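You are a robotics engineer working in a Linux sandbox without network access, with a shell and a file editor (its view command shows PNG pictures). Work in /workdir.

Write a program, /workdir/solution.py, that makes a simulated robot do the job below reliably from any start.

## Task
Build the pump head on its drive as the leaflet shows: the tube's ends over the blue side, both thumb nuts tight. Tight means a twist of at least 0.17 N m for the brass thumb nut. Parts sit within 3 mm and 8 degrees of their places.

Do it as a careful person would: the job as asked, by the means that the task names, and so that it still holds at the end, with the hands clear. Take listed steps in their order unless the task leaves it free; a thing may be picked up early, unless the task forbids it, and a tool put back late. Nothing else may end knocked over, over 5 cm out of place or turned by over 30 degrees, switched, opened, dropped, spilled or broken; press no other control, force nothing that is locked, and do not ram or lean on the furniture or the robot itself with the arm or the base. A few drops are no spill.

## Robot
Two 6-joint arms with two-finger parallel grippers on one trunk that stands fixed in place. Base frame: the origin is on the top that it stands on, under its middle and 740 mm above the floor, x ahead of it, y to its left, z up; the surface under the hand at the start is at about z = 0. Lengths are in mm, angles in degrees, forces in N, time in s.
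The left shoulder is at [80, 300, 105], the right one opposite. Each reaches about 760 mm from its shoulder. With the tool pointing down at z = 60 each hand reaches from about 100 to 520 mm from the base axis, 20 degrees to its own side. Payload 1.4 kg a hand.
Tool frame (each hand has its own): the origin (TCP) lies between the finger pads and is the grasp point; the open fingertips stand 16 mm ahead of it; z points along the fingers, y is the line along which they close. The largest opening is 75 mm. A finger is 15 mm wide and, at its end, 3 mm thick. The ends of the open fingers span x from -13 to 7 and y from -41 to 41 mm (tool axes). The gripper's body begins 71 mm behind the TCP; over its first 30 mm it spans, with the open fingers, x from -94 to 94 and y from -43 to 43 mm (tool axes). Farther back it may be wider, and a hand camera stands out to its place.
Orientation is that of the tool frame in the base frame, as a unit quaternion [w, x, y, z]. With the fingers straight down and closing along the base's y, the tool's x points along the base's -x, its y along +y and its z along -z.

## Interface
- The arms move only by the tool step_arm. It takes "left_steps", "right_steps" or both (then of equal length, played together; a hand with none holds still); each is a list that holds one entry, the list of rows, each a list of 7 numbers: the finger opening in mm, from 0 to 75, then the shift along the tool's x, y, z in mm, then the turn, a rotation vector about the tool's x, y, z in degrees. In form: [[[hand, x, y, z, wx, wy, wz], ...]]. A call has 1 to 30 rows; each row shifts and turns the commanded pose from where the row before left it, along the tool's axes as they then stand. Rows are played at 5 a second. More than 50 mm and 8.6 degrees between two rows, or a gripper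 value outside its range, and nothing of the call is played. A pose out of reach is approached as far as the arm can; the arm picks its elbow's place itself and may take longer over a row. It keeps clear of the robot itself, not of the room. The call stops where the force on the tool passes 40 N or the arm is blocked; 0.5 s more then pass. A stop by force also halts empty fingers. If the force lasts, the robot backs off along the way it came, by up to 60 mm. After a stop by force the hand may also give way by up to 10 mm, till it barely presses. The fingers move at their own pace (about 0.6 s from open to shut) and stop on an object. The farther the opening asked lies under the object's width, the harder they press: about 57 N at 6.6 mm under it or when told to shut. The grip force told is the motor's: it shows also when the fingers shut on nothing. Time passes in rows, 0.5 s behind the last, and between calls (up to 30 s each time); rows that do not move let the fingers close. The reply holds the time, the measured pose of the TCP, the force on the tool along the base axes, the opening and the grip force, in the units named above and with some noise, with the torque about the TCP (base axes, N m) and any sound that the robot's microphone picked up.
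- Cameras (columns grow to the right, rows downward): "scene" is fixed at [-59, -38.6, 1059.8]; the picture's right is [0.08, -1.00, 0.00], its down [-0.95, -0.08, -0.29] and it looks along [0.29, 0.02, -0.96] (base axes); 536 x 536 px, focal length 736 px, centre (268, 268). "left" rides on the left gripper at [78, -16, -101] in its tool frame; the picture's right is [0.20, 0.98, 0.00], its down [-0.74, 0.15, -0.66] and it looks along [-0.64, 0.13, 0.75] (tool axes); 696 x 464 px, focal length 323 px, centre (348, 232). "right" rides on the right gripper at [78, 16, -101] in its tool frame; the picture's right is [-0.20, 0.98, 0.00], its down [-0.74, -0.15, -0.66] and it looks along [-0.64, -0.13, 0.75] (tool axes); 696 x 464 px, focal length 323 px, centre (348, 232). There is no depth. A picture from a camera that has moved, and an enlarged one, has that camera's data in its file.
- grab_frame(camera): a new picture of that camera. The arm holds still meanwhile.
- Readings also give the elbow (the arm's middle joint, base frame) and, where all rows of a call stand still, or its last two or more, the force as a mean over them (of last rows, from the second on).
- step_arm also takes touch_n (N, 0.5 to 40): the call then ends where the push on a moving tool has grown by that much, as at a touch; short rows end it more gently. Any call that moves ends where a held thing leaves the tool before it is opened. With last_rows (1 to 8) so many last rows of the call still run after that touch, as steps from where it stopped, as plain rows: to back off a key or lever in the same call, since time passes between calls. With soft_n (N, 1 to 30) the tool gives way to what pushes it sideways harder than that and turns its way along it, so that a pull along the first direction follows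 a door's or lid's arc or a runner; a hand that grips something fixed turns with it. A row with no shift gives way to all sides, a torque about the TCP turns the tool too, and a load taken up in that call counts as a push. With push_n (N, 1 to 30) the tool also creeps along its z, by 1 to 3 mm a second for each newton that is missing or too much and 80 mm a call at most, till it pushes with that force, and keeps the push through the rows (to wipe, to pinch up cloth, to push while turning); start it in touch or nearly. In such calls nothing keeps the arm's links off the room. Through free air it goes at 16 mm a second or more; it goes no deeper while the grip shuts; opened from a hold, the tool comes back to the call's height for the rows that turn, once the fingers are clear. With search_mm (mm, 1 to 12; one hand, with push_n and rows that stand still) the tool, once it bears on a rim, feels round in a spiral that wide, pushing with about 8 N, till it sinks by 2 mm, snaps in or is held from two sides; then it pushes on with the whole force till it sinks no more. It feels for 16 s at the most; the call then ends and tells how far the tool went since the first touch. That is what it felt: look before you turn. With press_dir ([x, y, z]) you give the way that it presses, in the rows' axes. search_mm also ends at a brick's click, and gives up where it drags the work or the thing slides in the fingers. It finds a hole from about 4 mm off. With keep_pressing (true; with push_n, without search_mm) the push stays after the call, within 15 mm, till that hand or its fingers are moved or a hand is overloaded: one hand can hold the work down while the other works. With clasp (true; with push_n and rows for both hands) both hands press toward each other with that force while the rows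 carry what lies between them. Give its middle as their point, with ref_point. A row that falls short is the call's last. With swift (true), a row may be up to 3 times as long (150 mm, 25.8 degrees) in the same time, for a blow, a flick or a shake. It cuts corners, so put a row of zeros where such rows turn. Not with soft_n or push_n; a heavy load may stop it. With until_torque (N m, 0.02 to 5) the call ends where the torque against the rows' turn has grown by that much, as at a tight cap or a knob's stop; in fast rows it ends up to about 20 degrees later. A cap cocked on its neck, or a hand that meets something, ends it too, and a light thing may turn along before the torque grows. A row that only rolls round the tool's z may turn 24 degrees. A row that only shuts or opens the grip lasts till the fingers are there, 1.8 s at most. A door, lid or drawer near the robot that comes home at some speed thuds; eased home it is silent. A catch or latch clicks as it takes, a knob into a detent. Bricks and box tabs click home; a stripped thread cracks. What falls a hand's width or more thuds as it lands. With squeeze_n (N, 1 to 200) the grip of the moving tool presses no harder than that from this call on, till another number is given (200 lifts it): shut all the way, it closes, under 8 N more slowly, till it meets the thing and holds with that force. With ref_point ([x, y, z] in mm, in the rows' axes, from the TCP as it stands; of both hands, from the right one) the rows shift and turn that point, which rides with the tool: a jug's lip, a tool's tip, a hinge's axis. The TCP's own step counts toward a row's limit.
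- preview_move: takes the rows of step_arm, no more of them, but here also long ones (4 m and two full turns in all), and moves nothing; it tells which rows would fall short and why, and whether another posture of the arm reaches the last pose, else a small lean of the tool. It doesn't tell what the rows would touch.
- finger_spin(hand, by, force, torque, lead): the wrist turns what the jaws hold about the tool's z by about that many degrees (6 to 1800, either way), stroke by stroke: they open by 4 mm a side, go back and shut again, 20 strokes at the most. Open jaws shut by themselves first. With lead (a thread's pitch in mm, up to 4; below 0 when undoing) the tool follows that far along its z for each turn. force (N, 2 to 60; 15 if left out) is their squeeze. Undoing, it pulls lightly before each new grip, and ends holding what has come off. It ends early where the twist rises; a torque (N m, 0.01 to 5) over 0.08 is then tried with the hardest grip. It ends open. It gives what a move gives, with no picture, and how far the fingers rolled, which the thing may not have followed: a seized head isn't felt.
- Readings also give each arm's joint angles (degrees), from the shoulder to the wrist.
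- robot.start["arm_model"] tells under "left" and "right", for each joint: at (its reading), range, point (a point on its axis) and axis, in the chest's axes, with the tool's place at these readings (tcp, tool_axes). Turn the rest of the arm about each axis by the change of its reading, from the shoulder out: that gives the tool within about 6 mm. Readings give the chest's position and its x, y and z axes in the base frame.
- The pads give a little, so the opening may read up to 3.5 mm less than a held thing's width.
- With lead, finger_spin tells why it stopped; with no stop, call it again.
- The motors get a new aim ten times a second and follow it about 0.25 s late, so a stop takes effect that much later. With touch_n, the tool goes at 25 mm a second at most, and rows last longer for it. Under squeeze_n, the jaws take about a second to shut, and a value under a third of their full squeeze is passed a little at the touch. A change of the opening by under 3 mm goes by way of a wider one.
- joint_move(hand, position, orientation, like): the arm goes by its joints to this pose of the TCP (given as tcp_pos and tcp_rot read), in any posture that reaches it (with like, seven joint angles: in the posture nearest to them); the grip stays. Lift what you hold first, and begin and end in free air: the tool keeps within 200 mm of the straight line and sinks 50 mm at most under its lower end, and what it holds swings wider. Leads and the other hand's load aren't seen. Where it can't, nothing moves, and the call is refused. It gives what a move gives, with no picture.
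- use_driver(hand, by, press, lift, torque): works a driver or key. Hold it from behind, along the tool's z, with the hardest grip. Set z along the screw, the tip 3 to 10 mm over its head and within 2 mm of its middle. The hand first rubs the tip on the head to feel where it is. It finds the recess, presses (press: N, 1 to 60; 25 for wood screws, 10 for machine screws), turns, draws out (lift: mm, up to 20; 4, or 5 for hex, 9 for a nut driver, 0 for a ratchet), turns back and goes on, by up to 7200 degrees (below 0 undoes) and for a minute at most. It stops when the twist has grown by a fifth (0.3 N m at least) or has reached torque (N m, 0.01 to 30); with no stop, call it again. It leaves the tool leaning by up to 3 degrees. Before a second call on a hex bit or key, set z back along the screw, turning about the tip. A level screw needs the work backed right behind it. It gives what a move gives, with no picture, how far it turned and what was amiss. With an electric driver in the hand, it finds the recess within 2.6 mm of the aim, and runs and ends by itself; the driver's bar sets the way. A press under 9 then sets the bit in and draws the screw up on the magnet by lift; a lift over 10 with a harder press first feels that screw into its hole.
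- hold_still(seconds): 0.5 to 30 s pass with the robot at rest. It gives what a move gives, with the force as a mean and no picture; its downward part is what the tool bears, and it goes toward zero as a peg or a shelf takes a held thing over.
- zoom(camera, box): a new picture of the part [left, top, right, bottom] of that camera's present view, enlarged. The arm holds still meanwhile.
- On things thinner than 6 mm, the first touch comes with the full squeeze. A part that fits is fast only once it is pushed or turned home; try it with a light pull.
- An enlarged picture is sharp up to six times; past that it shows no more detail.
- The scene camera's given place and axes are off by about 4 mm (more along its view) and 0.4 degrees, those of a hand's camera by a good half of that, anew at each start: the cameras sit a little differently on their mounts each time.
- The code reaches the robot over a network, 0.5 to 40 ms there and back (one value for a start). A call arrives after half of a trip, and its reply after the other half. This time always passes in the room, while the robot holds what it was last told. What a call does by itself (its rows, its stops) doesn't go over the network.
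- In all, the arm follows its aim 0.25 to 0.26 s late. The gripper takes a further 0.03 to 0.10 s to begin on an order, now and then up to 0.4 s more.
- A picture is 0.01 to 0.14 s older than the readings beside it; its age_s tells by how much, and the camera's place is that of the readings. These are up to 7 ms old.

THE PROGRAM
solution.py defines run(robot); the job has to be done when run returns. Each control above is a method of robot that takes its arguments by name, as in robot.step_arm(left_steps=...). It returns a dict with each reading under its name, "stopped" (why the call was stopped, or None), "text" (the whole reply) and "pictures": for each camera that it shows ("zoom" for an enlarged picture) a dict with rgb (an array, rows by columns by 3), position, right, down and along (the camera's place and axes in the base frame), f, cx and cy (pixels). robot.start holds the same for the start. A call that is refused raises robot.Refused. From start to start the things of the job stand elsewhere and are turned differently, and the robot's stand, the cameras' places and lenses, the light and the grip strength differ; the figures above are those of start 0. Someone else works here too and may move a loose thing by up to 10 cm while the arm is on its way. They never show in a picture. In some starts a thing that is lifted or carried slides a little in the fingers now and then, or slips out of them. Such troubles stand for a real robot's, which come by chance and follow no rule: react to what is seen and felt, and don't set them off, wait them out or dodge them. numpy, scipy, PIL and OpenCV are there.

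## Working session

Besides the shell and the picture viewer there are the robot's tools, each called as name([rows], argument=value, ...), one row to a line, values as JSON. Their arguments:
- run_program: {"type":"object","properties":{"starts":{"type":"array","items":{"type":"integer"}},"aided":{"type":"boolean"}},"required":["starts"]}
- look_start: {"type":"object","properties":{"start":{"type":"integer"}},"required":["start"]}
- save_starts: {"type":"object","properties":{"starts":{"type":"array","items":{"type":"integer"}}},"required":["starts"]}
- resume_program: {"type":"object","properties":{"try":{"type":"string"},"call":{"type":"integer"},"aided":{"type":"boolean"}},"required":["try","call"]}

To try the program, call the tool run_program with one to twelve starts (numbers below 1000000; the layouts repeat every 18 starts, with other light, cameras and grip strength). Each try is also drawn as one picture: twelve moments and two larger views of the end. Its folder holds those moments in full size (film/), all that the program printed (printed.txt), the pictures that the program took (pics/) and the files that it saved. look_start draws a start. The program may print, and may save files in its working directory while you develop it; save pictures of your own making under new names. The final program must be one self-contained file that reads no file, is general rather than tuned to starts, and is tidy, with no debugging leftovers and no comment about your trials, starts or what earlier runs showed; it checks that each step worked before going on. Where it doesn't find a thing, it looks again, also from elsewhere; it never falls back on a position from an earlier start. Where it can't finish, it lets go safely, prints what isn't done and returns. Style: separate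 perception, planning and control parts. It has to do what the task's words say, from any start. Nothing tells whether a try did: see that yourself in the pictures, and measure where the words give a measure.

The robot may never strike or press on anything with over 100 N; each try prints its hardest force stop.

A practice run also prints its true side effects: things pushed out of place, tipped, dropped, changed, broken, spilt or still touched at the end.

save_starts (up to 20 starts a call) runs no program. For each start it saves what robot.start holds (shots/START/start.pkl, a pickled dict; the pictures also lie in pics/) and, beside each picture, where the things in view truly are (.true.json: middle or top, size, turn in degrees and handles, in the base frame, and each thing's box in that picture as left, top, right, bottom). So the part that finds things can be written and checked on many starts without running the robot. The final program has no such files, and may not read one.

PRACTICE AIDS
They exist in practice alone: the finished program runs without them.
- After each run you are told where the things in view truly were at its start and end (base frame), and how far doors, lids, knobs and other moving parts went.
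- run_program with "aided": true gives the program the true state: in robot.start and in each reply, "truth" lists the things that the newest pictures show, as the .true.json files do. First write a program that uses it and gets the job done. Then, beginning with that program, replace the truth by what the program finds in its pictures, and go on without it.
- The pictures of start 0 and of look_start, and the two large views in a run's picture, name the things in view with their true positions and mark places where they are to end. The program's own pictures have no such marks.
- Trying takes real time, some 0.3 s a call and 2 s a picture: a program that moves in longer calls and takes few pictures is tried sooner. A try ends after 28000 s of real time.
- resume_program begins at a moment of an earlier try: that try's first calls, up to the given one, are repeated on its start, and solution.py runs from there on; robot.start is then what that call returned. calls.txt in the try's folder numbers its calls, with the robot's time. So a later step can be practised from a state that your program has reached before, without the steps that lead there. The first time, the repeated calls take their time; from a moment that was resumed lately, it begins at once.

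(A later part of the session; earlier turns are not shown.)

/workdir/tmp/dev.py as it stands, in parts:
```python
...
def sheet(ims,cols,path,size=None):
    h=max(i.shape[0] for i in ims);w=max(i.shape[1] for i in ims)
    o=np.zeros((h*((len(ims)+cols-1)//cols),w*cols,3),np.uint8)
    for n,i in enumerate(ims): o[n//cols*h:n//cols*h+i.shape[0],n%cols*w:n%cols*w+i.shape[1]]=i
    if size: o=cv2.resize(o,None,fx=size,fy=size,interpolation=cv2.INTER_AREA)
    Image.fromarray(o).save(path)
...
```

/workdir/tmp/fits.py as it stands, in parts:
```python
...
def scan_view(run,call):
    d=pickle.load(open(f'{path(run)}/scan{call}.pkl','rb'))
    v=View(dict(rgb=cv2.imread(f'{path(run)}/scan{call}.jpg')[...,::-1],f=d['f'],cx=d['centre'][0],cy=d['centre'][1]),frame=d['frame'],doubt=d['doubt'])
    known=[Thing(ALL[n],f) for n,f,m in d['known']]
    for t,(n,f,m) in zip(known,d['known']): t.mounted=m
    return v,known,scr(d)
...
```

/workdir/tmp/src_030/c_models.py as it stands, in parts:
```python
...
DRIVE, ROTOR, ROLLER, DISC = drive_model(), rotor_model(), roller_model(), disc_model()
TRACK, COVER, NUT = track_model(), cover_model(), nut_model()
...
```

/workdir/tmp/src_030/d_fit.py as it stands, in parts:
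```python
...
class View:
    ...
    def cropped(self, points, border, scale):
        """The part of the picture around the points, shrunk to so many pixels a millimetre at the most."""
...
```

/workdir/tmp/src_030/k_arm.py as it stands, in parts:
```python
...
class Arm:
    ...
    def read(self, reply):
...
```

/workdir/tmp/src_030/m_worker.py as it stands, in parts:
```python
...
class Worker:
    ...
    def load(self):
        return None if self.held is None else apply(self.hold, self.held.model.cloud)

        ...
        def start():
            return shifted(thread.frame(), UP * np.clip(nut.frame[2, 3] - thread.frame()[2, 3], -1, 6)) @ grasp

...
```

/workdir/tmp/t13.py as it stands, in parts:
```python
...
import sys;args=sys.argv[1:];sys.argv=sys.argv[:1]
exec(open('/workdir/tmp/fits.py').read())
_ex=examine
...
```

```bash
cd /workdir; for r in runs/030_start*; do grep -E "see_placed -> (cover)" $r/trace.txt | head -4 | sed -E 's/.*see_placed -> //' | tr '\n' ' '; done; echo; G='examine (nut|roller)|scan from|SETBACK|plan ->|see_loose|hunt (nut|roller)'; echo 57; grep -E "$G" runs/030_start57/trace.txt | awk '$1<=45 || ($1>=425 && $1<=500)' | cut -c1-130; echo 69;  grep -E "$G" runs/030_start69/trace.txt | awk '$1<=45 || ($1>=160 && $1<=200)' | cut -c1-130; echo 70;  grep -E "$G" runs/030_start70/trace.txt | awk '$1<=45 || ($1>=90 && $1<=110) || ($1>=160 && $1<=200)' | cut -c1-130
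```

```text
cover[-0.3 -0.0 91.9] y0.0 t0.1 cover[-0.0 -0.5 91.4] y179.8 t0.6 cover[0.0 -0.1 92.1] y0.0 t0.4 cover[-0.1 0.5 91.7] y0.1 t0.2 cover[0.1 -0.2 91.4] y-180.0 t0.2 cover[-0.9 1.5 98.1] y179.8 t0.7 cover[0.0 0.2 91.9] y179.7 t0.2 cover[0.2 0.1 92.0] y-0.0 t0.3 cover[-0.2 -0.7 91.8] y0.1 t0.1 cover[0.7 -0.0 91.7] y0.0 t0.4 cover[0.1 -0.2 92.0] y-0.2 t0.1 
57
  12     3s       examine nut s0.87 v0.6 [520.0 432.1 10.7] y-136.1 t86.2
  12     3s       examine nut s0.86 v0.7 [501.4 452.1 17.9] y-136.0 t86.0
  12     3s       examine nut s0.89 v0.6 [527.1 424.0 3.6] y-136.1 t86.2
  12     3s       examine nut s0.66 v0.4 [496.7 429.5 17.6] y44.0 t93.9
  12     3s       examine nut s0.85 v1.0 [429.6 -282.9 9.9] y0.6 t0.9
  12     3s       examine nut s0.65 v0.8 [491.9 462.0 19.1] y-135.9 t85.9
  12     3s       examine roller s0.89 v1.0 [197.6 137.5 0.1] y0.0 t2.2
  12     3s       examine roller s0.91 v1.0 [475.2 133.1 0.1] y-0.0 t0.5
  12     3s       examine roller s0.85 v1.0 [147.3 204.7 -0.5] y0.0 t0.3
  12     3s       examine roller s0.57 v0.9 [526.0 12.6 11.2] y121.0 t89.6
  12     3s       examine roller s0.57 v0.9 [526.3 -9.8 11.5] y137.2 t90.5
  12     3s       examine roller s0.63 v1.0 [512.4 34.5 14.2] y-30.4 t89.4
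  12     3s       examine roller s0.59 v1.0 [506.7 -9.1 15.9] y-45.9 t88.0
  12     3s       examine roller s0.58 v1.0 [231.1 334.8 12.3] y0.5 t89.9
  12     3s       examine roller s0.57 v1.0 [259.0 339.4 19.5] y168.9 t96.1
  12     3s     scan from [ 82. 898. 346.] cpu 32 ((leaflet[627.2 84.5 0.7] y-94.8 t0.5 drive[315.1 78.5 0.4] y-86.1 t0.1 housing 
  12     3s    plan -> (left rotor[244.6 330.6 6.9] y119.5 t11.5 seat[ 0.  0. 58.]) cpu 33
  19    39s     l see_loose -> rotor[249.4 338.6 6.9] y120.1 t10.6
 433   661s    plan -> (left nut[527.1 424.0 3.6] y-136.1 t86.2 spot[185.0 75.0 0.0] y0.0 t0.0) cpu 68
 435   672s       hunt nut s0.56 v0.5 pic435 moved [-67.  -44.7 -13.7   1.9 -17.8 -14.7]
 435   672s       hunt nut s0.52 v1.0 pic435 moved [  -2.9  -12.4   37.    99.8   24.7 -122.3]
 436   672s       hunt nut s0.35 v0.5 pic436 moved [-1.8 -5.1 -6.3 -3.5  1.2 -5.3]
 436   672s     SETBACK in see_loose the nut is not where it was
 448   688s       scan from [296. 215. 267.] cpu 0 (() ())
 458   688s         examine nut s0.90 v0.6 [519.5 432.5 9.0] y-136.0 t86.1
 458   688s         examine nut s0.90 v0.7 [501.2 452.2 17.6] y-136.0 t86.0
 458   688s         examine nut s0.92 v0.6 [527.5 423.7 4.5] y-136.1 t86.1
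 458   688s         examine nut s0.91 v0.6 [512.1 440.8 15.5] y-136.0 t86.1
 458   688s         examine nut s0.88 v1.0 [316.9 -260.7 6.7] y8.1 t0.3
 458   688s       scan from [ 82. 898. 346.] cpu 2 ((nut[527.5 423.7 4.5] y-136.1 t86.1) ())
 460   688s    plan -> (left nut[527.5 423.7 4.5] y-136.1 t86.1 spot[185.0 75.0 0.0] y0.0 t0.0) cpu 85
 466   704s       hunt nut s0.34 v1.0 pic466 moved [ -7.7 -21.3 -12.8   2.   -6.   -5.5]
 466   704s       hunt nut s0.51 v1.0 pic466 moved [-19.3  -5.3   0.4 -15.7  18.8  -3.1]
 467   704s       hunt nut s0.64 v1.0 pic467 moved [11.6 -7.5 -2.2  6.9 16.1 -4.1]
 467   704s     l see_loose -> nut[532.1 427.3 10.6] y162.8 t124.5
 469   714s       hunt nut s0.52 v0.2 pic469 moved [ 2.  -2.8 -4.4  5.9 13.3  4.9]
 469   714s       hunt nut s0.68 v0.2 pic469 moved [   1.7    3.1    1.2 -104.8    4.7   10.8]
 470   714s       hunt nut s0.65 v0.2 pic470 moved [ 4.7 11.5 -2.5  5.6  9.   8.1]
 470   714s     l see_loose -> nut[532.0 434.9 7.0] y-76.6 t95.0
 472   721s       hunt nut s0.76 v1.0 pic472 moved [ 24.8   2.7   4.2  -0.2 -14.8   5.5]
 473   721s       hunt nut s0.55 v1.0 pic473 moved [-8.   5.3 -1.1 -1.2  3.9 -8.9]
 473   721s     SETBACK in see_loose the nut is not where it was
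 485   734s       scan from [296. 218. 261.] cpu 0 (() ())
 491   737s       scan from [331. 439. 276.] cpu 1 (() ())
69
  12     3s       examine nut s0.89 v1.0 [362.7 28.5 2.3] y9.7 t1.0
  12     3s       examine roller s0.82 v1.0 [371.4 303.0 8.1] y-45.0 t87.6
  12     3s       examine roller s0.76 v1.0 [369.0 363.7 8.6] y-42.0 t89.0
  12     3s       examine roller s0.78 v1.0 [210.1 112.9 -0.4] y-0.0 t1.0
  12     3s       examine roller s0.58 v1.0 [434.0 101.4 16.7] y-145.0 t92.7
  12     3s     scan from [-84. 760. 545.] cpu 29 ((leaflet[618.5 -27.0 -8.1] y-85.4 t0.3 drive[203.7 -25.9 -2.9] y148.6 t0.5 roto
  19    38s       examine roller s0.77 v1.0 [201.9 133.0 1.4] y-0.0 t2.9
  19    38s     scan from [332.   8. 285.] cpu 7 (() (roller[201.9 133.0 1.4] y-0.0 t2.9 cover[235.1 -235.8 -0.5] y93.9 t6.0))
  25    48s     scan from [154.  13. 273.] cpu 6 (() (cover[266.2 -199.7 -8.1] y2.9 t2.4))
  35    48s       examine nut s0.91 v1.0 [389.8 -55.8 0.6] y10.1 t0.9
  35    48s       examine nut s0.62 v1.0 [352.0 46.5 16.6] y-57.5 t89.5
  35    48s       examine roller s0.79 v1.0 [369.0 363.7 8.6] y-42.2 t89.1
  35    48s       examine roller s0.80 v1.0 [210.0 112.9 -0.4] y0.0 t1.0
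  35    48s       examine roller s0.62 v1.0 [363.5 301.4 15.8] y45.4 t89.9
  35    48s       examine roller s0.55 v1.0 [506.8 -153.9 5.7] y-15.2 t89.0
  35    48s       examine roller s0.64 v1.0 [510.4 -117.2 12.4] y-29.9 t91.5
  35    48s       examine roller s0.64 v1.0 [523.0 -148.2 14.7] y150.0 t86.0
  35    48s       examine roller s0.59 v1.0 [512.5 -120.2 10.4] y-43.9 t88.2
  35    48s       examine roller s0.57 v1.0 [507.3 -87.0 14.2] y-28.9 t89.4
  35    48s     scan from [-84. 760. 545.] cpu 11 ((nut[389.8 -55.8 0.6] y10.1 t0.9 roller[210.0 112.9 -0.4] y0.0 t1.0 cover[389.5
  41    69s       examine roller s0.81 v1.0 [195.2 123.2 0.7] y-0.0 t4.8
  41    69s       examine roller s0.80 v1.0 [356.7 370.6 -7.7] y0.0 t5.2
  41    69s       examine roller s0.83 v1.0 [355.8 315.7 -3.4] y0.0 t4.9
  41    69s     scan from [162. 193. 268.] cpu 2 ((roller[356.7 370.6 -7.7] y0.0 t5.2) (housing board[276.5 230.3 -16.0] y-87.6 t0
  41    69s    plan -> (left rotor[437.6 82.4 2.0] y51.5 t1.1 seat[ 0.  0. 58.]) cpu 58
 165   219s    plan -> (left roller[371.4 303.0 8.1] y-45.0 t87.6 spot[290.0 60.0 0.0] y0.0 t0.0) cpu 71
 167   227s       hunt roller s0.78 v1.0 pic167 moved [ 1.6 11.5  8.5 -3.4 20.2  2.1]
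 168   227s       hunt roller s0.55 v1.0 pic168 moved [ 2.  -0.   1.2 -4.1  4.5  4.5]
 168   227s     SETBACK in see_loose the roller is not where it was
 184   235s         examine roller s0.82 v1.0 [377.3 297.1 0.2] y-0.0 t0.4
 184   235s         examine roller s0.57 v1.0 [499.3 65.5 10.0] y44.7 t94.4
 184   235s       scan from [-84. 760. 545.] cpu 3 ((roller[377.3 297.1 0.2] y-0.0 t0.4) ())
 184   235s    plan -> (left roller[377.3 297.1 0.2] y-0.0 t0.4 seat[16. -9.  8.]) cpu 78
 196   255s       hunt roller s0.81 v1.0 pic196 moved [12.8 -0.6  7.3  0.6  0.6  0. ]
 197   255s     l see_loose -> roller[392.1 296.9 0.2] y0.0 t1.7
70
  12     3s       examine nut s0.90 v1.0 [197.9 -76.6 -0.8] y7.4 t0.5
  12     3s       examine nut s0.73 v1.0 [337.8 -419.7 10.0] y79.9 t90.5
  12     3s       examine roller s0.90 v1.0 [501.0 180.1 0.1] y-0.0 t0.5
  12     3s       examine roller s0.84 v1.0 [114.5 -96.4 0.2] y-0.0 t0.6
  12     3s       examine roller s0.60 v1.0 [344.2 -421.6 10.8] y79.2 t91.6
  12     3s       examine roller s0.85 v1.0 [156.3 60.9 0.3] y0.0 t1.3
  12     3s     scan from [-238. -293. 1459.] cpu 31 ((leaflet[626.2 -106.6 4.3] y-91.6 t1.0 drive[345.0 -169.1 0.3] y24.1 t0.2 ro
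  19    35s       examine nut s0.87 v1.0 [357.9 -401.8 7.1] y4.2 t3.8
  19    35s     scan from [ 197. -245.  268.] cpu 2 ((housing board[327.2 -396.4 1.1] y-89.5 t2.0 nut[357.9 -401.8 7.1] y4.2 t3.8)
  19    35s    plan -> (right rotor[468.9 18.0 1.5] y55.2 t1.0 seat[ 0.  0. 58.]) cpu 35
  26    42s     r see_loose -> rotor[469.0 19.6 1.5] y55.2 t0.7
  97   129s    plan -> (right roller[114.5 -96.4 0.2] y-0.0 t0.6 seat[-16.  -9.   8.]) cpu 42
  99   133s       hunt roller s0.72 v1.0 pic99 moved [-5.1  6.1  6.7  7.  -2.3  2.5]
  99   133s       hunt roller s0.75 v1.0 pic99 moved [-11.6   0.6   7.7 106.2  16.7  11. ]
 100   133s       hunt roller s0.63 v1.0 pic100 moved [ 6.9  1.1  8.3 -2.3 -1.2 -0. ]
 100   133s     r see_loose -> roller[106.0 -96.4 10.2] y54.1 t105.1
 100   133s     SETBACK in pick the roller cannot be grasped as it lies
 106   143s    plan -> (left roller[501.0 180.1 0.1] y-0.0 t0.5 seat[-16.  -9.   8.]) cpu 47
 166   216s    plan -> (left roller[106.0 -96.4 10.2] y54.1 t105.1 spot[260.0 -30.0 0.0] y0.0 t0.0) cpu 62
 168   228s       hunt roller s0.48 v1.0 pic168 moved [ -8.8 -12.  -17.4 -12.   22.   -3.7]
 168   228s       hunt roller s0.73 v1.0 pic168 moved [  -2.1   14.    -6.6  121.6  -10.2 -120.8]
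 169   228s       hunt roller s0.61 v1.0 pic169 moved [  0.9   2.3   1.6   0.9  -0.9 -10.3]
 169   228s     SETBACK in see_loose the roller is not where it was
 185   242s         examine roller s0.86 v1.0 [114.5 -96.4 0.1] y-0.0 t0.4
 185   242s       scan from [-238. -293. 1459.] cpu 1 ((roller[114.5 -96.4 0.1] y-0.0 t0.4) ())
 185   242s    plan -> (right roller[114.5 -96.4 0.1] y-0.0 t0.4 seat[16. -9.  8.]) cpu 70
 191   248s       hunt roller s0.76 v1.0 pic191 moved [-6.4  7.2  7.9 -0.  -0.3  4.4]
 192   248s     r see_loose -> roller[109.8 -89.6 0.1] y4.4 t1.0
```

```bash
cd /workdir; grep -l "98.1" runs/030_start*/trace.txt; awk '$1>=238 && $1<=345' runs/030_start64/trace.txt | grep -E "plan ->|see_held|see_loose|travel|stopped|examine track|release|put_down" | cut -c1-150; echo; grep -B14 -A3 "cover\[-0.9 1.5 98.1" runs/030_start*/trace.txt | grep -v refine | cut -c20-190; echo; awk '$1>=500 && $1<=560' runs/030_start70/trace.txt | grep -E "plan ->|see_work|travel|settle" | cut -c1-170
```

```text
runs/030_start62/trace.txt
runs/030_start64/trace.txt
runs/030_start69/trace.txt
runs/030_start70/trace.txt
 242   286s    plan -> (left track[113.3 -101.7 -0.6] y83.3 t0.9 spot[140.0 75.0 0.0] y0.0 t0.0) cpu 48
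 243   296s     l travel -> q [ 92.  30.  55.  85.  92. -22.] at [ 76. -87. 167.]
 245   296s     l see_loose -> track[117.2 -99.2 -0.6] y83.2 t0.5
 253   307s     l see_held -> hold [-2.24 37.81 39.18] axis [ -0.2   -0.07 -57.3 ] width 13.1
 253   307s   l put_down ((spot[140.0 75.0 0.0] y0.0 t0.0))
 254   310s     l travel -> q [ 75.   6. 109.  63.  92.  30.] at [114.  46.  68.]
 256   313s     l release ()
 259   317s    plan -> (left track[140.0 75.0 0.0] y150.0 t0.0 seat[ 0.  0. 58.]) cpu 48
 260   322s     l travel -> q [ 72.  -0. 114.  64.  77. -95.] at [155.  39.  82.]
 262   322s     l see_loose -> track[143.5 67.2 0.0] y149.5 t0.7
 272   334s     l see_held -> hold [  8.3  -38.65  43.26] axis [-14.7    0.58 -55.38] width 12.3
 273   337s       !! stopped step_arm stopped in row 12 (left hand): the held thing left the tool; the commanded pose is now the measured one
 273   337s       SETBACK in travel the left arm was stopped on its way: stopped in row 12 (left hand): the held thing left the tool; the commanded po
 278   345s     l travel -> q [ -9. -28.  99.  82.  89.  -2.] at [234. 322. 240.]
 289   345s         examine track s0.91 v1.0 [299.2 -11.9 0.4] y-139.0 t0.2
 289   345s    plan -> (right track[299.2 -11.9 0.4] y-139.0 t0.2 seat[ 0.  0. 58.]) cpu 54
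 290   353s     r travel -> q [45. 41. 36. 83. 90. -0.] at [387.  25. 179.]
 294   356s     r travel -> q [ 54.   9. 106.  53. 115.  59.] at [285. -49.  72.]
 296   356s     r see_loose -> track[298.9 -13.6 0.4] y-138.8 t0.3
 307   370s     r see_held -> hold [16.62 38.27 36.95] axis [-28.8   -0.2  -49.54] width 12.7
 308   372s       !! stopped step_arm stopped in row 9 (right hand): the held thing left the tool; the commanded pose is now the measured one
 308   372s       SETBACK in travel the right arm was stopped on its way: stopped in row 9 (right hand): the held thing left the tool; the commanded p
 313   380s     r travel -> q [ -8. -28.  98.  82.  91.   0.] at [ 238. -326.  238.]
 324   380s         examine track s0.92 v1.0 [299.9 3.7 0.7] y-116.4 t0.7
 324   380s    plan -> (left track[299.9 3.7 0.7] y-116.4 t0.7 seat[ 0.  0. 58.]) cpu 61
 325   388s     l travel -> q [31. 27. 55. 84. 89. -1.] at [394.  97. 191.]
 329   391s     l travel -> q [ 47.  21.  87.  55.  86. -26.] at [334.  20.  88.]
 331   391s     l see_loose -> track[301.7 -1.2 0.7] y-116.2 t0.7
 341   404s     l see_held -> hold [  9.44 -38.5   43.39] axis [-14.81   0.39 -55.35] width 12.3
 342   408s       l travel -> q [ 29.  39.  38.  84.  88. -21.] at [457.  99. 177.]
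 344   408s       l see_held -> hold [  9.54 -38.41  43.23] axis [-14.93   0.35 -55.32] width 12.3

ace.txt- 407   489s       r settle -> miss [-0.11 -0.33  0.95] rot [ 0.26 -0.24 -0.1 ]
ace.txt- 410   492s       r see_drive -> bias [ 0.55 -1.88  3.87 -3.13  0.92  0.37]
ace.txt- 411   492s       r see_held -> hold [ 9.03  0.1  26.97] axis [-28.44  -0.1  -49.75] width 18.5
ace.txt- 411   492s       r see_work -> [0.9 0.6 4.5] y-179.7 t1.2 lag [-0.24  1.   -0.69 -0.53  0.19 -0.08] F [3.3, 1.8, 0.8] T [0.02, 0.03, 0.0]
ace.txt- 412   493s     r slide -> miss [ 0.12 -0.16  1.23] F [2.2, 2.8, 2.5] T [-0.01, 0.11, 0.04]
ace.txt- 412   493s     r release ()
ace.txt- 415   497s       r slide -> miss [-1.35 -1.34  2.76] F [3.2, 2.8, 0.4] T [-0.04, 0.03, -0.01]
ace.txt- 416   497s       hunt drive s0.83 v0.6 pic416 moved [ 0.7 -0.8 -5.2 -0.5 -0.3  0.5]
ace.txt- 416   497s     r see_drive -> bias [ 0.66 -1.77  2.58 -2.38  1.31  0.8 ]
ace.txt- 417   497s       hunt cover s0.86 v1.0 pic417 moved [ 0.8 -1.4  6.1 -0.4 -0.6 -0.2]
ace.txt: 417   497s     r see_placed -> cover[-0.9 1.5 98.1] y179.8 t0.7
ace.txt- 417   497s     r press (seat[ 0.  0. 92.] 6)
ace.txt- 418   499s       r travel -> q [ 48.  49.  32.  75. 111.  45.] at [431.  72. 151.]
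ace.txt- 419   499s         hunt drive s0.80 v0.7 pic419 moved [-0.7  0.9  4.4  0.1  0.6  0.3]

 500   752s       r settle -> miss [-0.16 -1.68 -2.76] rot [-0.21  0.28  0.07]
 502   752s       r see_work -> [-0.6 -0.8 7.1] y90.3 t0.5 lag [ 0.42  0.12  0.04 -0.56  0.28  0.52] F [-0.9, -1.6, -1.2] T [-0.04, 0.04, 0.04]
 509   764s       r settle -> miss [ 1.15  0.6  -0.4 ] rot [ 0.04 -0.27  0.  ]
 513   766s       r see_work -> [1.6 0.3 3.5] y89.9 t0.3 lag [ 0.02  1.54  0.13 -0.53  0.19  0.4 ] F [-2.0, -0.5, 2.1] T [0.05, -0.08, -0.02]
 515   769s       r settle -> miss [ 0.25  0.14 -2.61] rot [-0.16  0.28  0.44]
 517   769s       r see_work -> [0.8 -0.0 8.3] y90.4 t0.4 lag [ 0.19  0.4   0.51 -0.18  0.32  0.67] F [-1.1, -0.3, 0.2] T [0.01, 0.01, 0.01]
 523   779s       r settle -> miss [0.14 0.06 0.08] rot [-0.02 -0.21  0.04]
 527   782s       r see_work -> [1.6 0.3 3.5] y89.9 t0.3 lag [ 0.11  1.84  0.   -0.15  0.09  0.6 ] F [-0.6, -0.4, 5.3] T [0.02, -0.04, 0.01]
 529   785s       r settle -> miss [-0.46 -0.37 -0.07] rot [ 0.07 -0.1   0.44]
 531   785s       r see_work -> [-0.6 -0.1 10.8] y90.5 t0.1 lag [ 0.21  1.07  0.12 -0.01  0.34  0.7 ] F [0.8, 0.4, 0.9] T [0.01, 0.0, 0.02]
 537   794s       r settle -> miss [-0.23 -0.24 -1.11] rot [-0.39 -0.09  0.05]
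 541   797s       r see_work -> [1.6 0.3 3.5] y90.1 t0.4 lag [ 0.22  1.79  0.27 -0.35  0.22  0.59] F [-3.2, -1.7, 1.6] T [-0.11, -0.4, 0.08]
 545   803s       r settle -> miss [ 0.96  0.62 -2.62] rot [ 0.05 -0.27  0.43]
 547   803s       r see_work -> [0.8 -0.6 7.5] y90.3 t0.3 lag [ 0.15  0.3  -0.09 -0.37  0.24  0.62] F [-0.6, 0.2, -0.3] T [-0.02, -0.03, -0.01]
 553   813s       r settle -> miss [ 0.93  0.68 -0.44] rot [-0.08 -0.52  0.37]
 557   816s       r see_work -> [1.5 0.1 3.6] y90.1 t0.3 lag [ 0.26  1.49  0.15 -0.44  0.01  0.28] F [-3.3, -0.6, 0.5] T [0.03, -0.34, 0.04]
```

```bash
cd /workdir; export OMP_NUM_THREADS=1 OPENBLAS_NUM_THREADS=1; r=$(grep -l "cover\[-0.9 1.5 98.1" runs/030_start*/trace.txt); echo $r; awk '$1>=415 && $1<=428' $r | grep -E "refine|hunt" | cut -c1-120; sed -n 30,50p tmp/fits.py; python3 tmp/fits.py 030_64:416,417,419 1.0
```

```text
runs/030_start64/trace.txt
 416   497s       refine drive s0.26 v0.7 pic416 moved [-0.1 -1.2  0.2 -1.8  1.   0.7]
 416   497s       hunt drive s0.83 v0.6 pic416 moved [ 0.7 -0.8 -5.2 -0.5 -0.3  0.5]
 417   497s       refine cover s0.41 v0.9 pic417 moved [ 0.1  0.2  2.4  0.5  0.3 -0.8]
 417   497s       hunt cover s0.86 v1.0 pic417 moved [ 0.8 -1.4  6.1 -0.4 -0.6 -0.2]
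 419   499s         hunt drive s0.80 v0.7 pic419 moved [-0.7  0.9  4.4  0.1  0.6  0.3]
 426   508s       refine drive s0.76 v0.6 pic426 moved [-0.1  0.5  0.7  0.4  0.1  0. ]
 427   508s       refine cover s0.19 v1.0 pic427 moved [-0.8  0.3 -0.3  1.2 -0.  -1.6]
 427   508s       hunt cover s0.82 v0.9 pic427 moved [-0.8  1.2 -6.1  0.5  0.8 -0.2]
        if ':' not in a: scale=float(a);continue
        run,calls=a.split(':');L=entries(run)
        for c in map(int,calls.split(',')):
            es={}
            for e in L:
                if e['call']==c:
                    k=e['model']+str(np.round(e['guess'][:2,3]/30))
                    if k not in es or e['score']>=es[k]['score']: es[k]=e
            if not es: v=view_of(run,c);im=draw(v,[])
            else:
                e=list(es.values())[0];v=view_of(run,c,e['cam'],e['balance'])
                im=None
                for e in es.values():
                    v.frame=e['cam'];im=draw(v,[(model_of(e),e['frame'],scr(e))],1,im)
            cv2.putText(im,f'{run} {c}',(5,20),0,.7,(255,255,0),2);ims.append(im)
    sheet(ims,2 if len(ims)<7 else 3,'tmp/a.png',scale)
```

```bash
cd /workdir; cat src/d_fit.py
```

```text
# ---------------------------------------------------------------- perception: pictures and model fitting

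class View:
    """A picture with its camera, whose axes may be off by the doubt, in degrees."""

    def __init__(self, picture, balance=(1.0, 1.0, 1.0), frame=None, doubt=0.5):
        self.rgb = np.asarray(picture["rgb"], np.float32) * np.float32(balance)
        if frame is None:
            u, _, vt = np.linalg.svd(np.array([picture[k] for k in ("right", "down", "along")], float).T)
            frame = pose(picture["position"], u @ vt)
        self.frame, self.doubt = frame, doubt
        self.f, self.centre = picture["f"], np.array([picture["cx"], picture["cy"]])
        self.size = np.array(self.rgb.shape[1::-1])
        self.smoothed = {}

    @property
    def eye(self):
        return self.frame[:3, 3]

    def project(self, points):
        local = apply(inv(self.frame), points)
        return self.centre + self.f * local[..., :2] / np.maximum(local[..., 2:], 1e-3)

    def on_level(self, pixels, z):
        """Where the rays through the pixels meet the level plane at height z."""
        flat = (np.asarray(pixels, float) - self.centre) / self.f
        rays = np.concatenate([flat, np.ones_like(flat[..., :1])], -1) @ self.frame[:3, :3].T
        return self.eye + rays * (z - self.eye[2]) / np.minimum(rays[..., 2:], -1e-3)

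    def scale(self, point):
        """Pixels to a millimetre at a point."""
        return self.f / max((point - self.eye) @ self.frame[:3, 2], 1.0)

    def contains(self, pixels, border=0.0):
        return ((pixels > border) & (pixels < self.size - border)).all(-1)

    def cropped(self, points, border, scale):
        """The part of the picture around the points, shrunk to so many pixels a millimetre at the most."""
        pixels, here = self.project(points), self.scale(points.mean(0))
        low = np.clip(pixels.min(0) - border * here, 0, self.size - 16).astype(int)
        high = np.clip(pixels.max(0) + border * here, low + 16, self.size).astype(int)
        step = max(1, round(here / scale))
        w, h = (high - low) // step
        rgb = self.rgb[low[1]:low[1] + h * step, low[0]:low[0] + w * step]
        cx, cy = (self.centre - low) / step
        return View(dict(rgb=cv2.resize(rgb, (w, h), interpolation=cv2.INTER_AREA), f=self.f / step, cx=cx, cy=cy), frame=self.frame)

    def sample(self, pixels, blur=0.7):
        if blur not in self.smoothed:
            self.smoothed[blur] = cv2.GaussianBlur(self.rgb, (0, 0), blur)
        grid = (pixels - 0.5).astype(np.float32).reshape(pixels.shape[0], -1, 2)
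        found = cv2.remap(self.smoothed[blur], grid, None, cv2.INTER_LINEAR, borderMode=cv2.BORDER_REPLICATE)
        return found.reshape(*pixels.shape[:-1], 3)


def screened(points, eye, screens, extra=0.0):
    """Which points are hidden from the eye; a screen is a solid, its pose, and by how much it is taken larger."""
    hidden = np.zeros(len(points), bool)
    for solid, place, grown in screens:
        hidden |= solid.hides(apply(inv(place), points), apply(inv(place), eye), grown + extra)
    return hidden


class Samples:
    """The points on a model's edges that one view shows, with the edges' normals in the picture."""

    def __init__(self, view, model, frame, screens=()):
        eye = apply(inv(frame), view.eye)
        seen = [edge.seen_from(eye) for edge in model.edges]
        group = np.concatenate([np.full(len(s[0]), i) for i, s in enumerate(seen)])
        points, tangents, outward = (np.vstack(column) for column in zip(*seen))
        world = apply(frame, points)
        pixels = view.project(world)
        sunk = np.array([edge.sunk for edge in model.edges])[group, None]
        facing = ~model.solid.hides(points + sunk * UP, eye, -0.35)
        shown = view.contains(pixels, 3) & facing & ~screened(world, view.eye, screens)
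        self.share = shown.sum() / max(facing.sum(), 1)
        self.points, self.group, self.pixels = points[shown], group[shown], pixels[shown]
        along = unit(view.project(apply(frame, self.points + 0.1 * tangents[shown])) - self.pixels)
        out = view.project(apply(frame, self.points + 0.1 * outward[shown])) - self.pixels
        self.normals = along[:, ::-1] * [1, -1]
        self.normals *= np.where((self.normals * out).sum(1) < 0, -1, 1)[:, None]
        self.looks = np.array([edge.look for edge in model.edges])[self.group]
        self.weights = np.array([edge.weight for edge in model.edges])[self.group]

    def thinned(self, cell):
        """The weights, lowered where many samples fall into one cell of the picture."""
        _, cells, counts = np.unique(np.floor(self.pixels / cell) @ [1, 1e4], return_inverse=True, return_counts=True)
        return self.weights * np.minimum(2 / counts[cells], 1)


def edge_strength(change, looks):
    """How well a change of colour, taken outward across edges, agrees with their looks."""
    grey = change.mean(-1, keepdims=True)
    anyway = np.sqrt(grey[..., 0] ** 2 + 2 * ((change - grey) ** 2).sum(-1))
    return np.where(looks.any(-1), -(change * looks).sum(-1), anyway)


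def find_edges(view, samples, reach):
    """For each sample, the offset in pixels of the best edge within reach, and how clear that edge is."""
    pitch = max(0.5, reach / 12)
    offsets = np.arange(-math.ceil(reach / pitch) - 2, math.ceil(reach / pitch) + 3) * pitch
    along = samples.normals[:, ::-1] * [1, -1]
    grid = (samples.pixels[:, None, None] + offsets[:, None, None] * samples.normals[:, None, None]
            + np.array([-1.5, 0, 1.5])[:, None] * max(1.0, pitch) * along[:, None, None])
    profile = view.sample(grid, max(0.7, round(pitch * 2) / 2)).mean(2)
    change = (profile[:, 2:] - profile[:, :-2]) / (2 * pitch) * max(1.0, pitch)
    strength = edge_strength(change, samples.looks[:, None])
    before, middle, after = strength[:, :-2], strength[:, 1:-1], strength[:, 2:]
    offsets = offsets[2:-2]
    merit = np.sqrt(np.maximum(middle, 0)) * (middle >= before) * (middle > after) * np.exp(-0.7 * (offsets / reach) ** 2)
    rows, best = np.arange(len(merit)), merit.argmax(1)
    a, b, c = before[rows, best], middle[rows, best], after[rows, best]
    clear = np.clip((b - 0.8) / 3.0, 0, 1) * (merit[rows, best] > 0)
    return offsets[best] + pitch * np.clip(0.5 * (a - c) / np.minimum(a - 2 * b + c, -1e-6), -1, 1), clear


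def nudged(frame, step, pivot):
    """The frame shifted and turned about a pivot, by six numbers in its own axes."""
    turn = rot(step[3:])
    return frame @ pose(pivot + step[:3] - turn @ pivot, turn)


def offset_between(frame, other, pivot):
    relative = inv(frame) @ other
    return np.concatenate([apply(relative, pivot) - pivot, rotvec(relative)])


def slopes(view, frame, samples, pivot):
    """Pixels that each sample moves along its normal for a millimetre or degree of the model."""
    to_camera = inv(view.frame) @ frame
    local = apply(to_camera, samples.points)
    pull = np.concatenate([samples.normals, -(samples.normals * local[:, :2]).sum(1, keepdims=True) / local[:, 2:]], 1)
    pull = (pull * view.f / local[:, 2:]) @ to_camera[:3, :3]
    return np.hstack([pull, np.radians(np.cross(samples.points - pivot, pull))])


class Fit:
    """A model's pose; the share tells how much of it is in view, the score how much of that was found there."""

    def __init__(self, frame, score=0.0, share=0.0):
        self.frame, self.score, self.share = frame, score, share

    def __lt__(self, other):
        return self.score < other.score


def support(slope, weights, hit):
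    """The share of the edges that were found, halfway between its mean and its value in the worst direction."""
    across = unit(slope)
    found, expected = (across.T @ (across * w[:, None]) + np.eye(2) * pad for w, pad in ((weights * hit, 1), (weights, 2)))
    return (np.linalg.eigvals(np.linalg.solve(expected, found)).real.min() + (hit * weights).sum() / weights.sum()) / 2


def refine(view, model, frame, spread, reach, screens=()):
    """Pulls a model onto the edges within reach of it; spread is how far each way it is likely to lie off."""
    fit, pivot = Fit(frame), UP * model.height * 0.6
    stiffness = np.diag(1.0 / np.square(spread))
    for reach in [reach * 0.6 ** i for i in range(12) if reach * 0.6 ** i > 0.3] + [0.3, 0.3]:
        samples = Samples(view, model, fit.frame, screens)
        if not len(samples.points):
            return Fit(frame)
        scale = view.scale(apply(fit.frame, pivot))
        span, noise = max(reach * scale, 2.0), max(0.12 * scale, 0.8)
        offsets, clear = find_edges(view, samples, span)
        slope = slopes(view, fit.frame, samples, pivot)
        drift, step = offset_between(frame, fit.frame, pivot), np.zeros(6)
        for _ in range(5):
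            miss = offsets - slope @ step
            trust = samples.weights * clear / (1 + (3 * miss / span) ** 2) ** 2 / max(noise, span / 6) ** 2 / 4
            step = np.linalg.solve(slope.T @ (slope * trust[:, None]) + stiffness, slope.T @ (trust * offsets) - stiffness @ drift)
        hit = clear * (np.abs(offsets - slope @ step) < 1.5 * noise)
        fit = Fit(nudged(fit.frame, step, pivot), support(slope[:, :2], samples.thinned(2 * scale), hit), samples.share)
    return fit


def sweep(view, model, frames, reach, grain, screens, keep=4):
    """Slides the model across the picture from each of the poses, and gives the best few places."""
    pivot = UP * model.height * 0.6
    scale = view.scale(apply(frames[len(frames) // 2], pivot))
    cell = max(1.0, scale * grain)
    small = cv2.resize(cv2.GaussianBlur(view.rgb, (0, 0), 0.6 * cell), None, fx=1 / cell, fy=1 / cell)
    n = int(reach * scale / cell) + 1
    gradient = np.stack([cv2.Sobel(small, -1, 1, 0), cv2.Sobel(small, -1, 0, 1)], -1) / 8
    norms = {look: np.hypot(*(edge_strength(gradient[..., i], np.array(look)) for i in (0, 1))) + 1.5
             for look in {edge.look for edge in model.edges}}
    maps, found = {}, []
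    for frame in frames:
        samples = Samples(view, model, frame, screens)
        if len(samples.points) < 12:
            continue
        total = np.zeros((2 * n + 1, 2 * n + 1), np.float32)
        sectors = np.round(np.arctan2(samples.normals[:, 1], samples.normals[:, 0]) / (np.pi / 8)).astype(int) % 16
        alike = np.cos((sectors[:, None] - sectors) * np.pi / 8) ** 8 @ samples.weights
        weights = samples.thinned(2 * scale) * np.sqrt(alike.mean() / alike)
        for (x, y), sector, group, weight in zip((samples.pixels / cell).astype(int), sectors, samples.group, weights):
            look = model.edges[group].look
            if (look, sector) not in maps:
                across = gradient @ np.float32([math.cos(sector * np.pi / 8), math.sin(sector * np.pi / 8)])
                agree = np.maximum(edge_strength(across, np.array(look)), 0) / norms[look]
                maps[look, sector] = np.pad(np.float32(agree ** 3), n + 1, constant_values=0.1)
            total += weight * maps[look, sector][y + 1:y + 2 * n + 2, x + 1:x + 2 * n + 2]
        total = cv2.GaussianBlur(total, (0, 0), 0.6) / (weights.sum() + 10)
        for y, x in np.argwhere((total == cv2.dilate(total, np.ones((5, 5)))) & (total > 0.8 * total.max())):
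            shift = view.frame[:3, :2] @ (np.array([x - n, y - n]) * cell / view.scale(apply(frame, pivot)))
            found.append((total[y, x], shifted(frame, shift)))
    return sorted(found, key=lambda item: -item[0])[:keep]


def variants(frame, view, turns=(0,), depths=(0,)):
    """A pose turned about its own axis and shifted along the line of sight."""
    ray = unit(frame[:3, 3] - view.eye)
    return [shifted(frame @ pose(yaw=turn), ray * depth) for turn in turns for depth in depths]


def centred(frame, tool):
    """The pose of a round part put halfway between the fingers, with its y along theirs."""
    hold = inv(tool) @ frame
    axis = unit(hold[:3, 2] * [1, 0, 1])
    return tool @ pose(hold[:3, 3] * [1, 0, 1], np.column_stack([np.cross([0, 1, 0], axis), [0, 1, 0], axis]))


def match(view, model, guesses, reach, spread, screens=()):
    """Finds a model within so many millimetres of any of the guessed poses."""
    grain = np.clip(model.radius / 16, 0.7, max(2.0, reach / 7))
    places = sweep(view, model, guesses, reach, grain, screens)
    fits = [refine(view, model, frame, spread, max(3.0, 1.5 * grain), screens) for _, frame in places]
    return max(fits, default=Fit(guesses[0]))


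def hunt(view, model, guesses, reach, spread, screens, good=0.82, hopeless=0.0, rounds=8):
    """Matches a model, and while the fit is not good, again from poses scattered round that fit or round the guesses."""
    best = match(view, model, guesses, reach, spread, screens)
    dice, pivot = np.random.default_rng(0), UP * model.height * 0.6
    for count in range(rounds):
        if not hopeless <= best.score < good - 0.03 * count:
            break
        afresh = count % 2
        centres = dice.choice(guesses if afresh else [best.frame], 20)
        scattered = [nudged(centre, dice.normal(size=6) * spread * 0.7, pivot) for centre in centres]
        best = max(best, match(view, model, scattered, reach if afresh else min(reach, 20), spread, screens))
    return best
```

View /workdir/tmp/a.png

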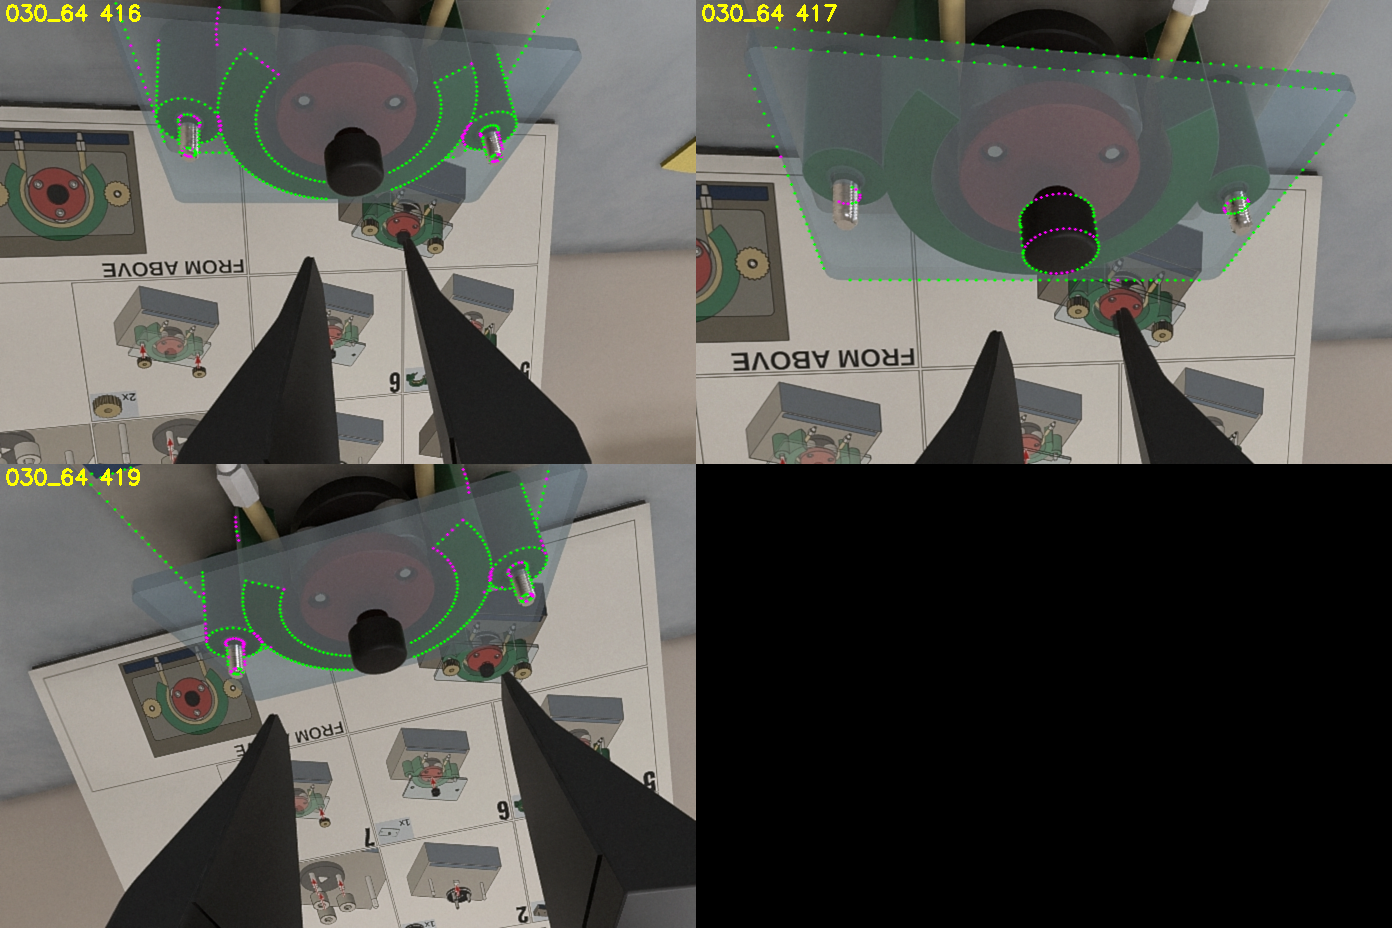

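```bash
cd /workdir; export OMP_NUM_THREADS=1 OPENBLAS_NUM_THREADS=1; cat tmp/t13.py; cat > tmp/t20.py <<'E'
__name__='x'
exec(open('/workdir/tmp/fits.py').read())
ims=[]
for run,call,p,m,yaw in (('030_57',12,[527,424,3.6],NUT,-136),('030_59',19,[347.5,520,14.7],ROLLER,0),('030_69',12,[371,303,8],ROLLER,-45),('030_69',12,[369,363,8],ROLLER,-45),('030_70',12,[338,-420,10],NUT,80),('030_57',12,[512,34,14],ROLLER,0)):
    v,known,s=scan_view(run,call);c=v.cropped(np.array([p],float),70,9)
    im=cv2.resize(np.clip(c.rgb,0,255).astype(np.uint8),(400,400),interpolation=cv2.INTER_CUBIC);cv2.putText(im,f'{run} {m.name}',(5,20),0,.6,(255,0,0),2);ims.append(im)
sheet(ims,3,'tmp/a.png')
E
python3 tmp/t20.py
```

```text
# rescan logged scans: t13.py run:call,call
import sys;args=sys.argv[1:];sys.argv=sys.argv[:1]
exec(open('/workdir/tmp/fits.py').read())
_ex=examine
def examine(v,m,*a):
    f=_ex(v,m,*a)
    if f.score>0.55 and m is not LEAFLET: print('    ',m.name,round(f.score,2),round(f.share,1),desc(f.frame))
    return f
for a in args:
    run,calls=a.split(':')
    for c in calls.split(','):
        v,known,sc=scan_view(run,int(c));t=time.time();r=scan(v,known,sc)
        print(run,c,round(time.time()-t),'s',[[t.model.name for t in x] for x in r])
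```

View /workdir/tmp/a.png

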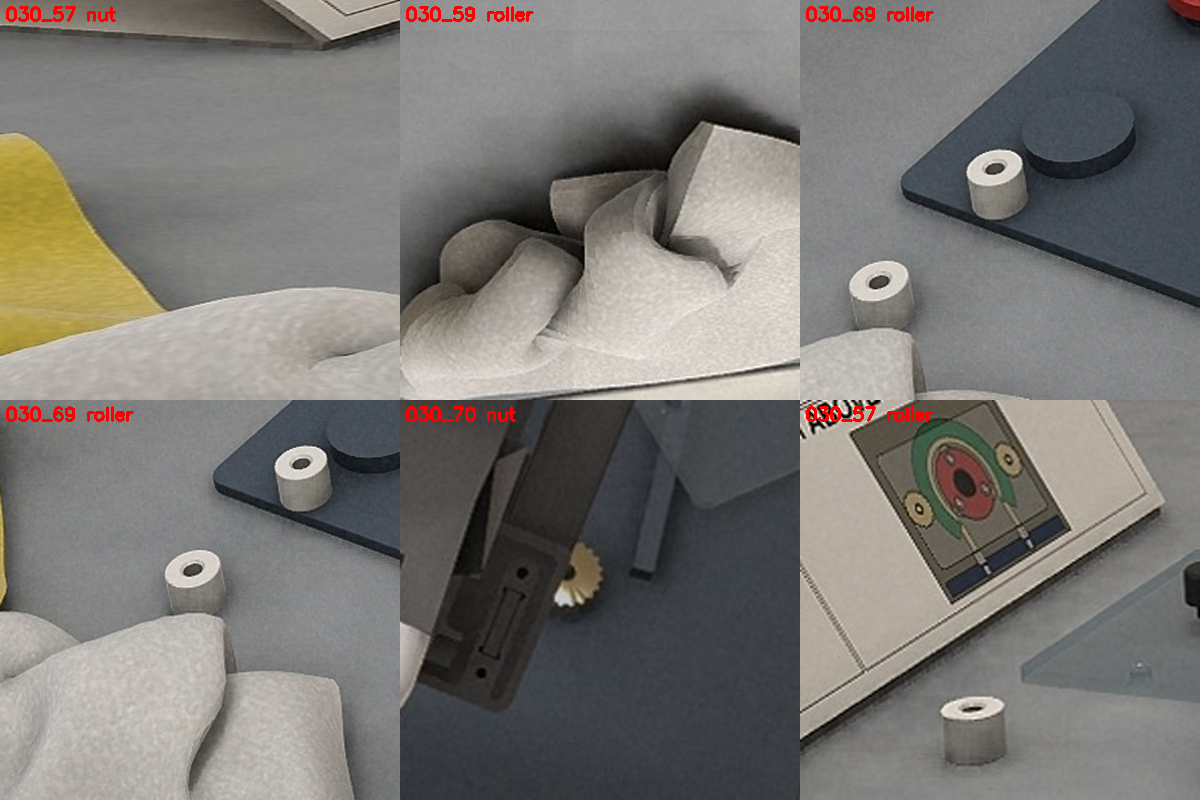

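```bash
cd /workdir; cat tmp/ed.py; sed -n 1,110p src/b_shapes.py; grep -h -o '"name": "pump roller"[^}]*' shots/14/pics/*scene*.true.json | cut -c1-200; python3 -c "
import pickle;s=pickle.load(open('shots/0/start.pkl','rb'));print(s['arm_model']['left']['range'])"
```

```text
def sub(p,*pairs):
    p='/workdir/'+p;s=open(p).read()
    for a,b in zip(pairs[::2],pairs[1::2]):
        assert s.count(a)==1,(s.count(a),a)
        s=s.replace(a,b)
    open(p,'w').write(s)
def between(p,a,b,new):
    p='/workdir/'+p;s=open(p).read();i=s.index(a);j=s.index(b,i) if b else len(s)
    open(p,'w').write(s[:i]+new+s[j:])


# ---------------------------------------------------------------- shapes

def around(radius, z, centre=(0, 0), start=0.0, end=360.0, count=16):
    angles = np.radians(np.linspace(start, end, count, endpoint=end - start < 360))
    return np.stack([centre[0] + radius * np.cos(angles), centre[1] + radius * np.sin(angles),
                     np.full(count, float(z))], -1)


def cylinder(radius, low, high, centre=(0, 0), count=16):
    return np.vstack([around(radius, z, centre, count=count) for z in (low, high)])


def block(xs, ys, zs):
    return np.array([[x, y, z] for x in xs for y in ys for z in zs], float)


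class Solid:
    """A union of convex pieces, each given by its corners."""

    def __init__(self, pieces):
        self.pieces = [np.asarray(piece, float) for piece in pieces]
        planes = [np.unique(ConvexHull(piece).equations.round(5), axis=0) for piece in self.pieces]
        self.starts = np.cumsum([0] + [len(p) for p in planes[:-1]])
        self.planes = np.vstack(planes)
        corners = np.vstack(self.pieces)
        self.low, self.high = corners.min(0), corners.max(0)

    def distance(self, points, reach=40.0):
        """Signed distance of points, never too large, and cut off at the reach."""
        out = np.full(points.shape[:-1], reach)
        near = ((points > self.low - reach) & (points < self.high + reach)).all(-1)
        if near.any():
            heights = points[near] @ self.planes[:, :3].T + self.planes[:, 3]
            out[near] = np.minimum(np.maximum.reduceat(heights, self.starts, 1).min(1), reach)
        return out

    def gaps(self, points, reach):
        """For each piece, the distance of the nearest point, cut off at the reach."""
        near = points[((points > self.low - reach) & (points < self.high + reach)).all(-1)]
        heights = near @ self.planes[:, :3].T + self.planes[:, 3]
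        return np.maximum.reduceat(heights, self.starts, 1).min(0, initial=reach)

    def hides(self, points, eye, grown):
        """Which points the solid, grown by so many millimetres, hides from the eye."""
        height = points @ self.planes[:, :3].T + self.planes[:, 3] - grown
        rate = (eye - points) @ self.planes[:, :3].T
        cross = -height / np.where(np.abs(rate) < 1e-9, 1e-9, rate)
        enter = np.maximum.reduceat(np.where(rate <= -1e-9, cross, 0.0), self.starts, 1)
        leave = np.minimum.reduceat(np.where(rate > -1e-9, cross, 1.0), self.starts, 1)
        return (np.maximum(enter, 0) < np.minimum(leave, 1)).any(1)

    def cloud(self, step):
        """Points on the surface, about a step apart."""
        points = []
        for piece in self.pieces:
            for triangle in piece[ConvexHull(piece).simplices]:
                n = int(np.linalg.norm(triangle - np.roll(triangle, 1, 0), axis=1).max() / step * 1.5) + 1
                i, j = np.triu_indices(n + 1)
                points.append(np.stack([i, j - i, n - j], 1) @ triangle / n)
        points = np.vstack(self.pieces + points)
        return points[np.unique(np.floor(points / step), axis=0, return_index=True)[1]]


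# What an edge looks like: the colour mix that is higher on its inner side. ANY takes every step in colour.
ANY = (0.0, 0.0, 0.0)
LIGHT = (0.33, 0.34, 0.33)
DARK = (-0.33, -0.34, -0.33)
RED = (0.7, -0.35, -0.35)
GREEN = (-0.7, 0.8, -0.1)
BLUE = (-0.8, 0.0, 0.5)
WARM = (1.0, 0.0, -1.0)


class Edge:
    """A fixed edge: points along it, and at each the way toward its outer side."""

    def __init__(self, points, tangents, outward, look, weight, sunk=0.0):
        self.points, self.tangents, self.outward = np.broadcast_arrays(points, unit(tangents), outward)
        self.look, self.weight, self.sunk = look, weight, sunk

    def seen_from(self, eye):
        return self.points, self.tangents, self.outward


class Outline(Edge):
    """Where the view grazes a round rod; for a rounded corner, only on the quarter that faces the given way."""

    def __init__(self, start, end, radius, look, weight=1.0, facing=None, step=2.0):
        axis = line(start, end, UP, look, weight, step)
        super().__init__(axis.points, axis.tangents, axis.outward, look, weight)
        self.radius, self.facing = radius, facing

    def seen_from(self, eye):
        axis = self.tangents[0]
        toward = eye - self.points[0]
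        toward = toward - axis * (toward @ axis)
        sine = min(self.radius / max(np.linalg.norm(toward), 1e-6), 1.0)
        normals = [unit(toward) * sine + side * math.sqrt(1 - sine * sine) * np.cross(axis, unit(toward))
                   for side in (1, -1)]
        normals = [n for n in normals if sine < 0.9 and (self.facing is None or n @ unit(self.facing) > 0.7)]
        outward = np.repeat(np.reshape(normals, (-1, 3)), len(self.points), 0)
        points = np.tile(self.points, (len(normals), 1)) + self.radius * outward
        return points, np.broadcast_to(axis, points.shape), outward


class Raised:
    """An edge of a part that stands so high on the thing that carries it."""

"name": "pump roller", "centre": [86.0, 164.0, 8.0], "size": [18.0, 19.0, 16.0], "yaw": -68.0, "tilt": 0, "foot_top_z": [0.0, 16.0], "box": [220, 426, 233, 442]
"name": "pump roller", "centre": [164.0, -148.0, 8.0], "size": [18.0, 19.0, 16.0], "yaw": -13.0, "tilt": 0, "foot_top_z": [0.0, 16.0], "box": [305, 274, 316, 288]
"name": "pump roller", "centre": [414.0, 145.0, 9.0], "size": [18.0, 19.0, 16.0], "yaw": -91.0, "tilt": 90, "foot_top_z": [-3.0, 21.0]
[[-148.0, 173.0], [-88.0, 118.0], [0.0, 0.0], [2.0, 175.0], [-88.0, 88.0], [2.0, 178.0], [-118.0, 118.0]]
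```

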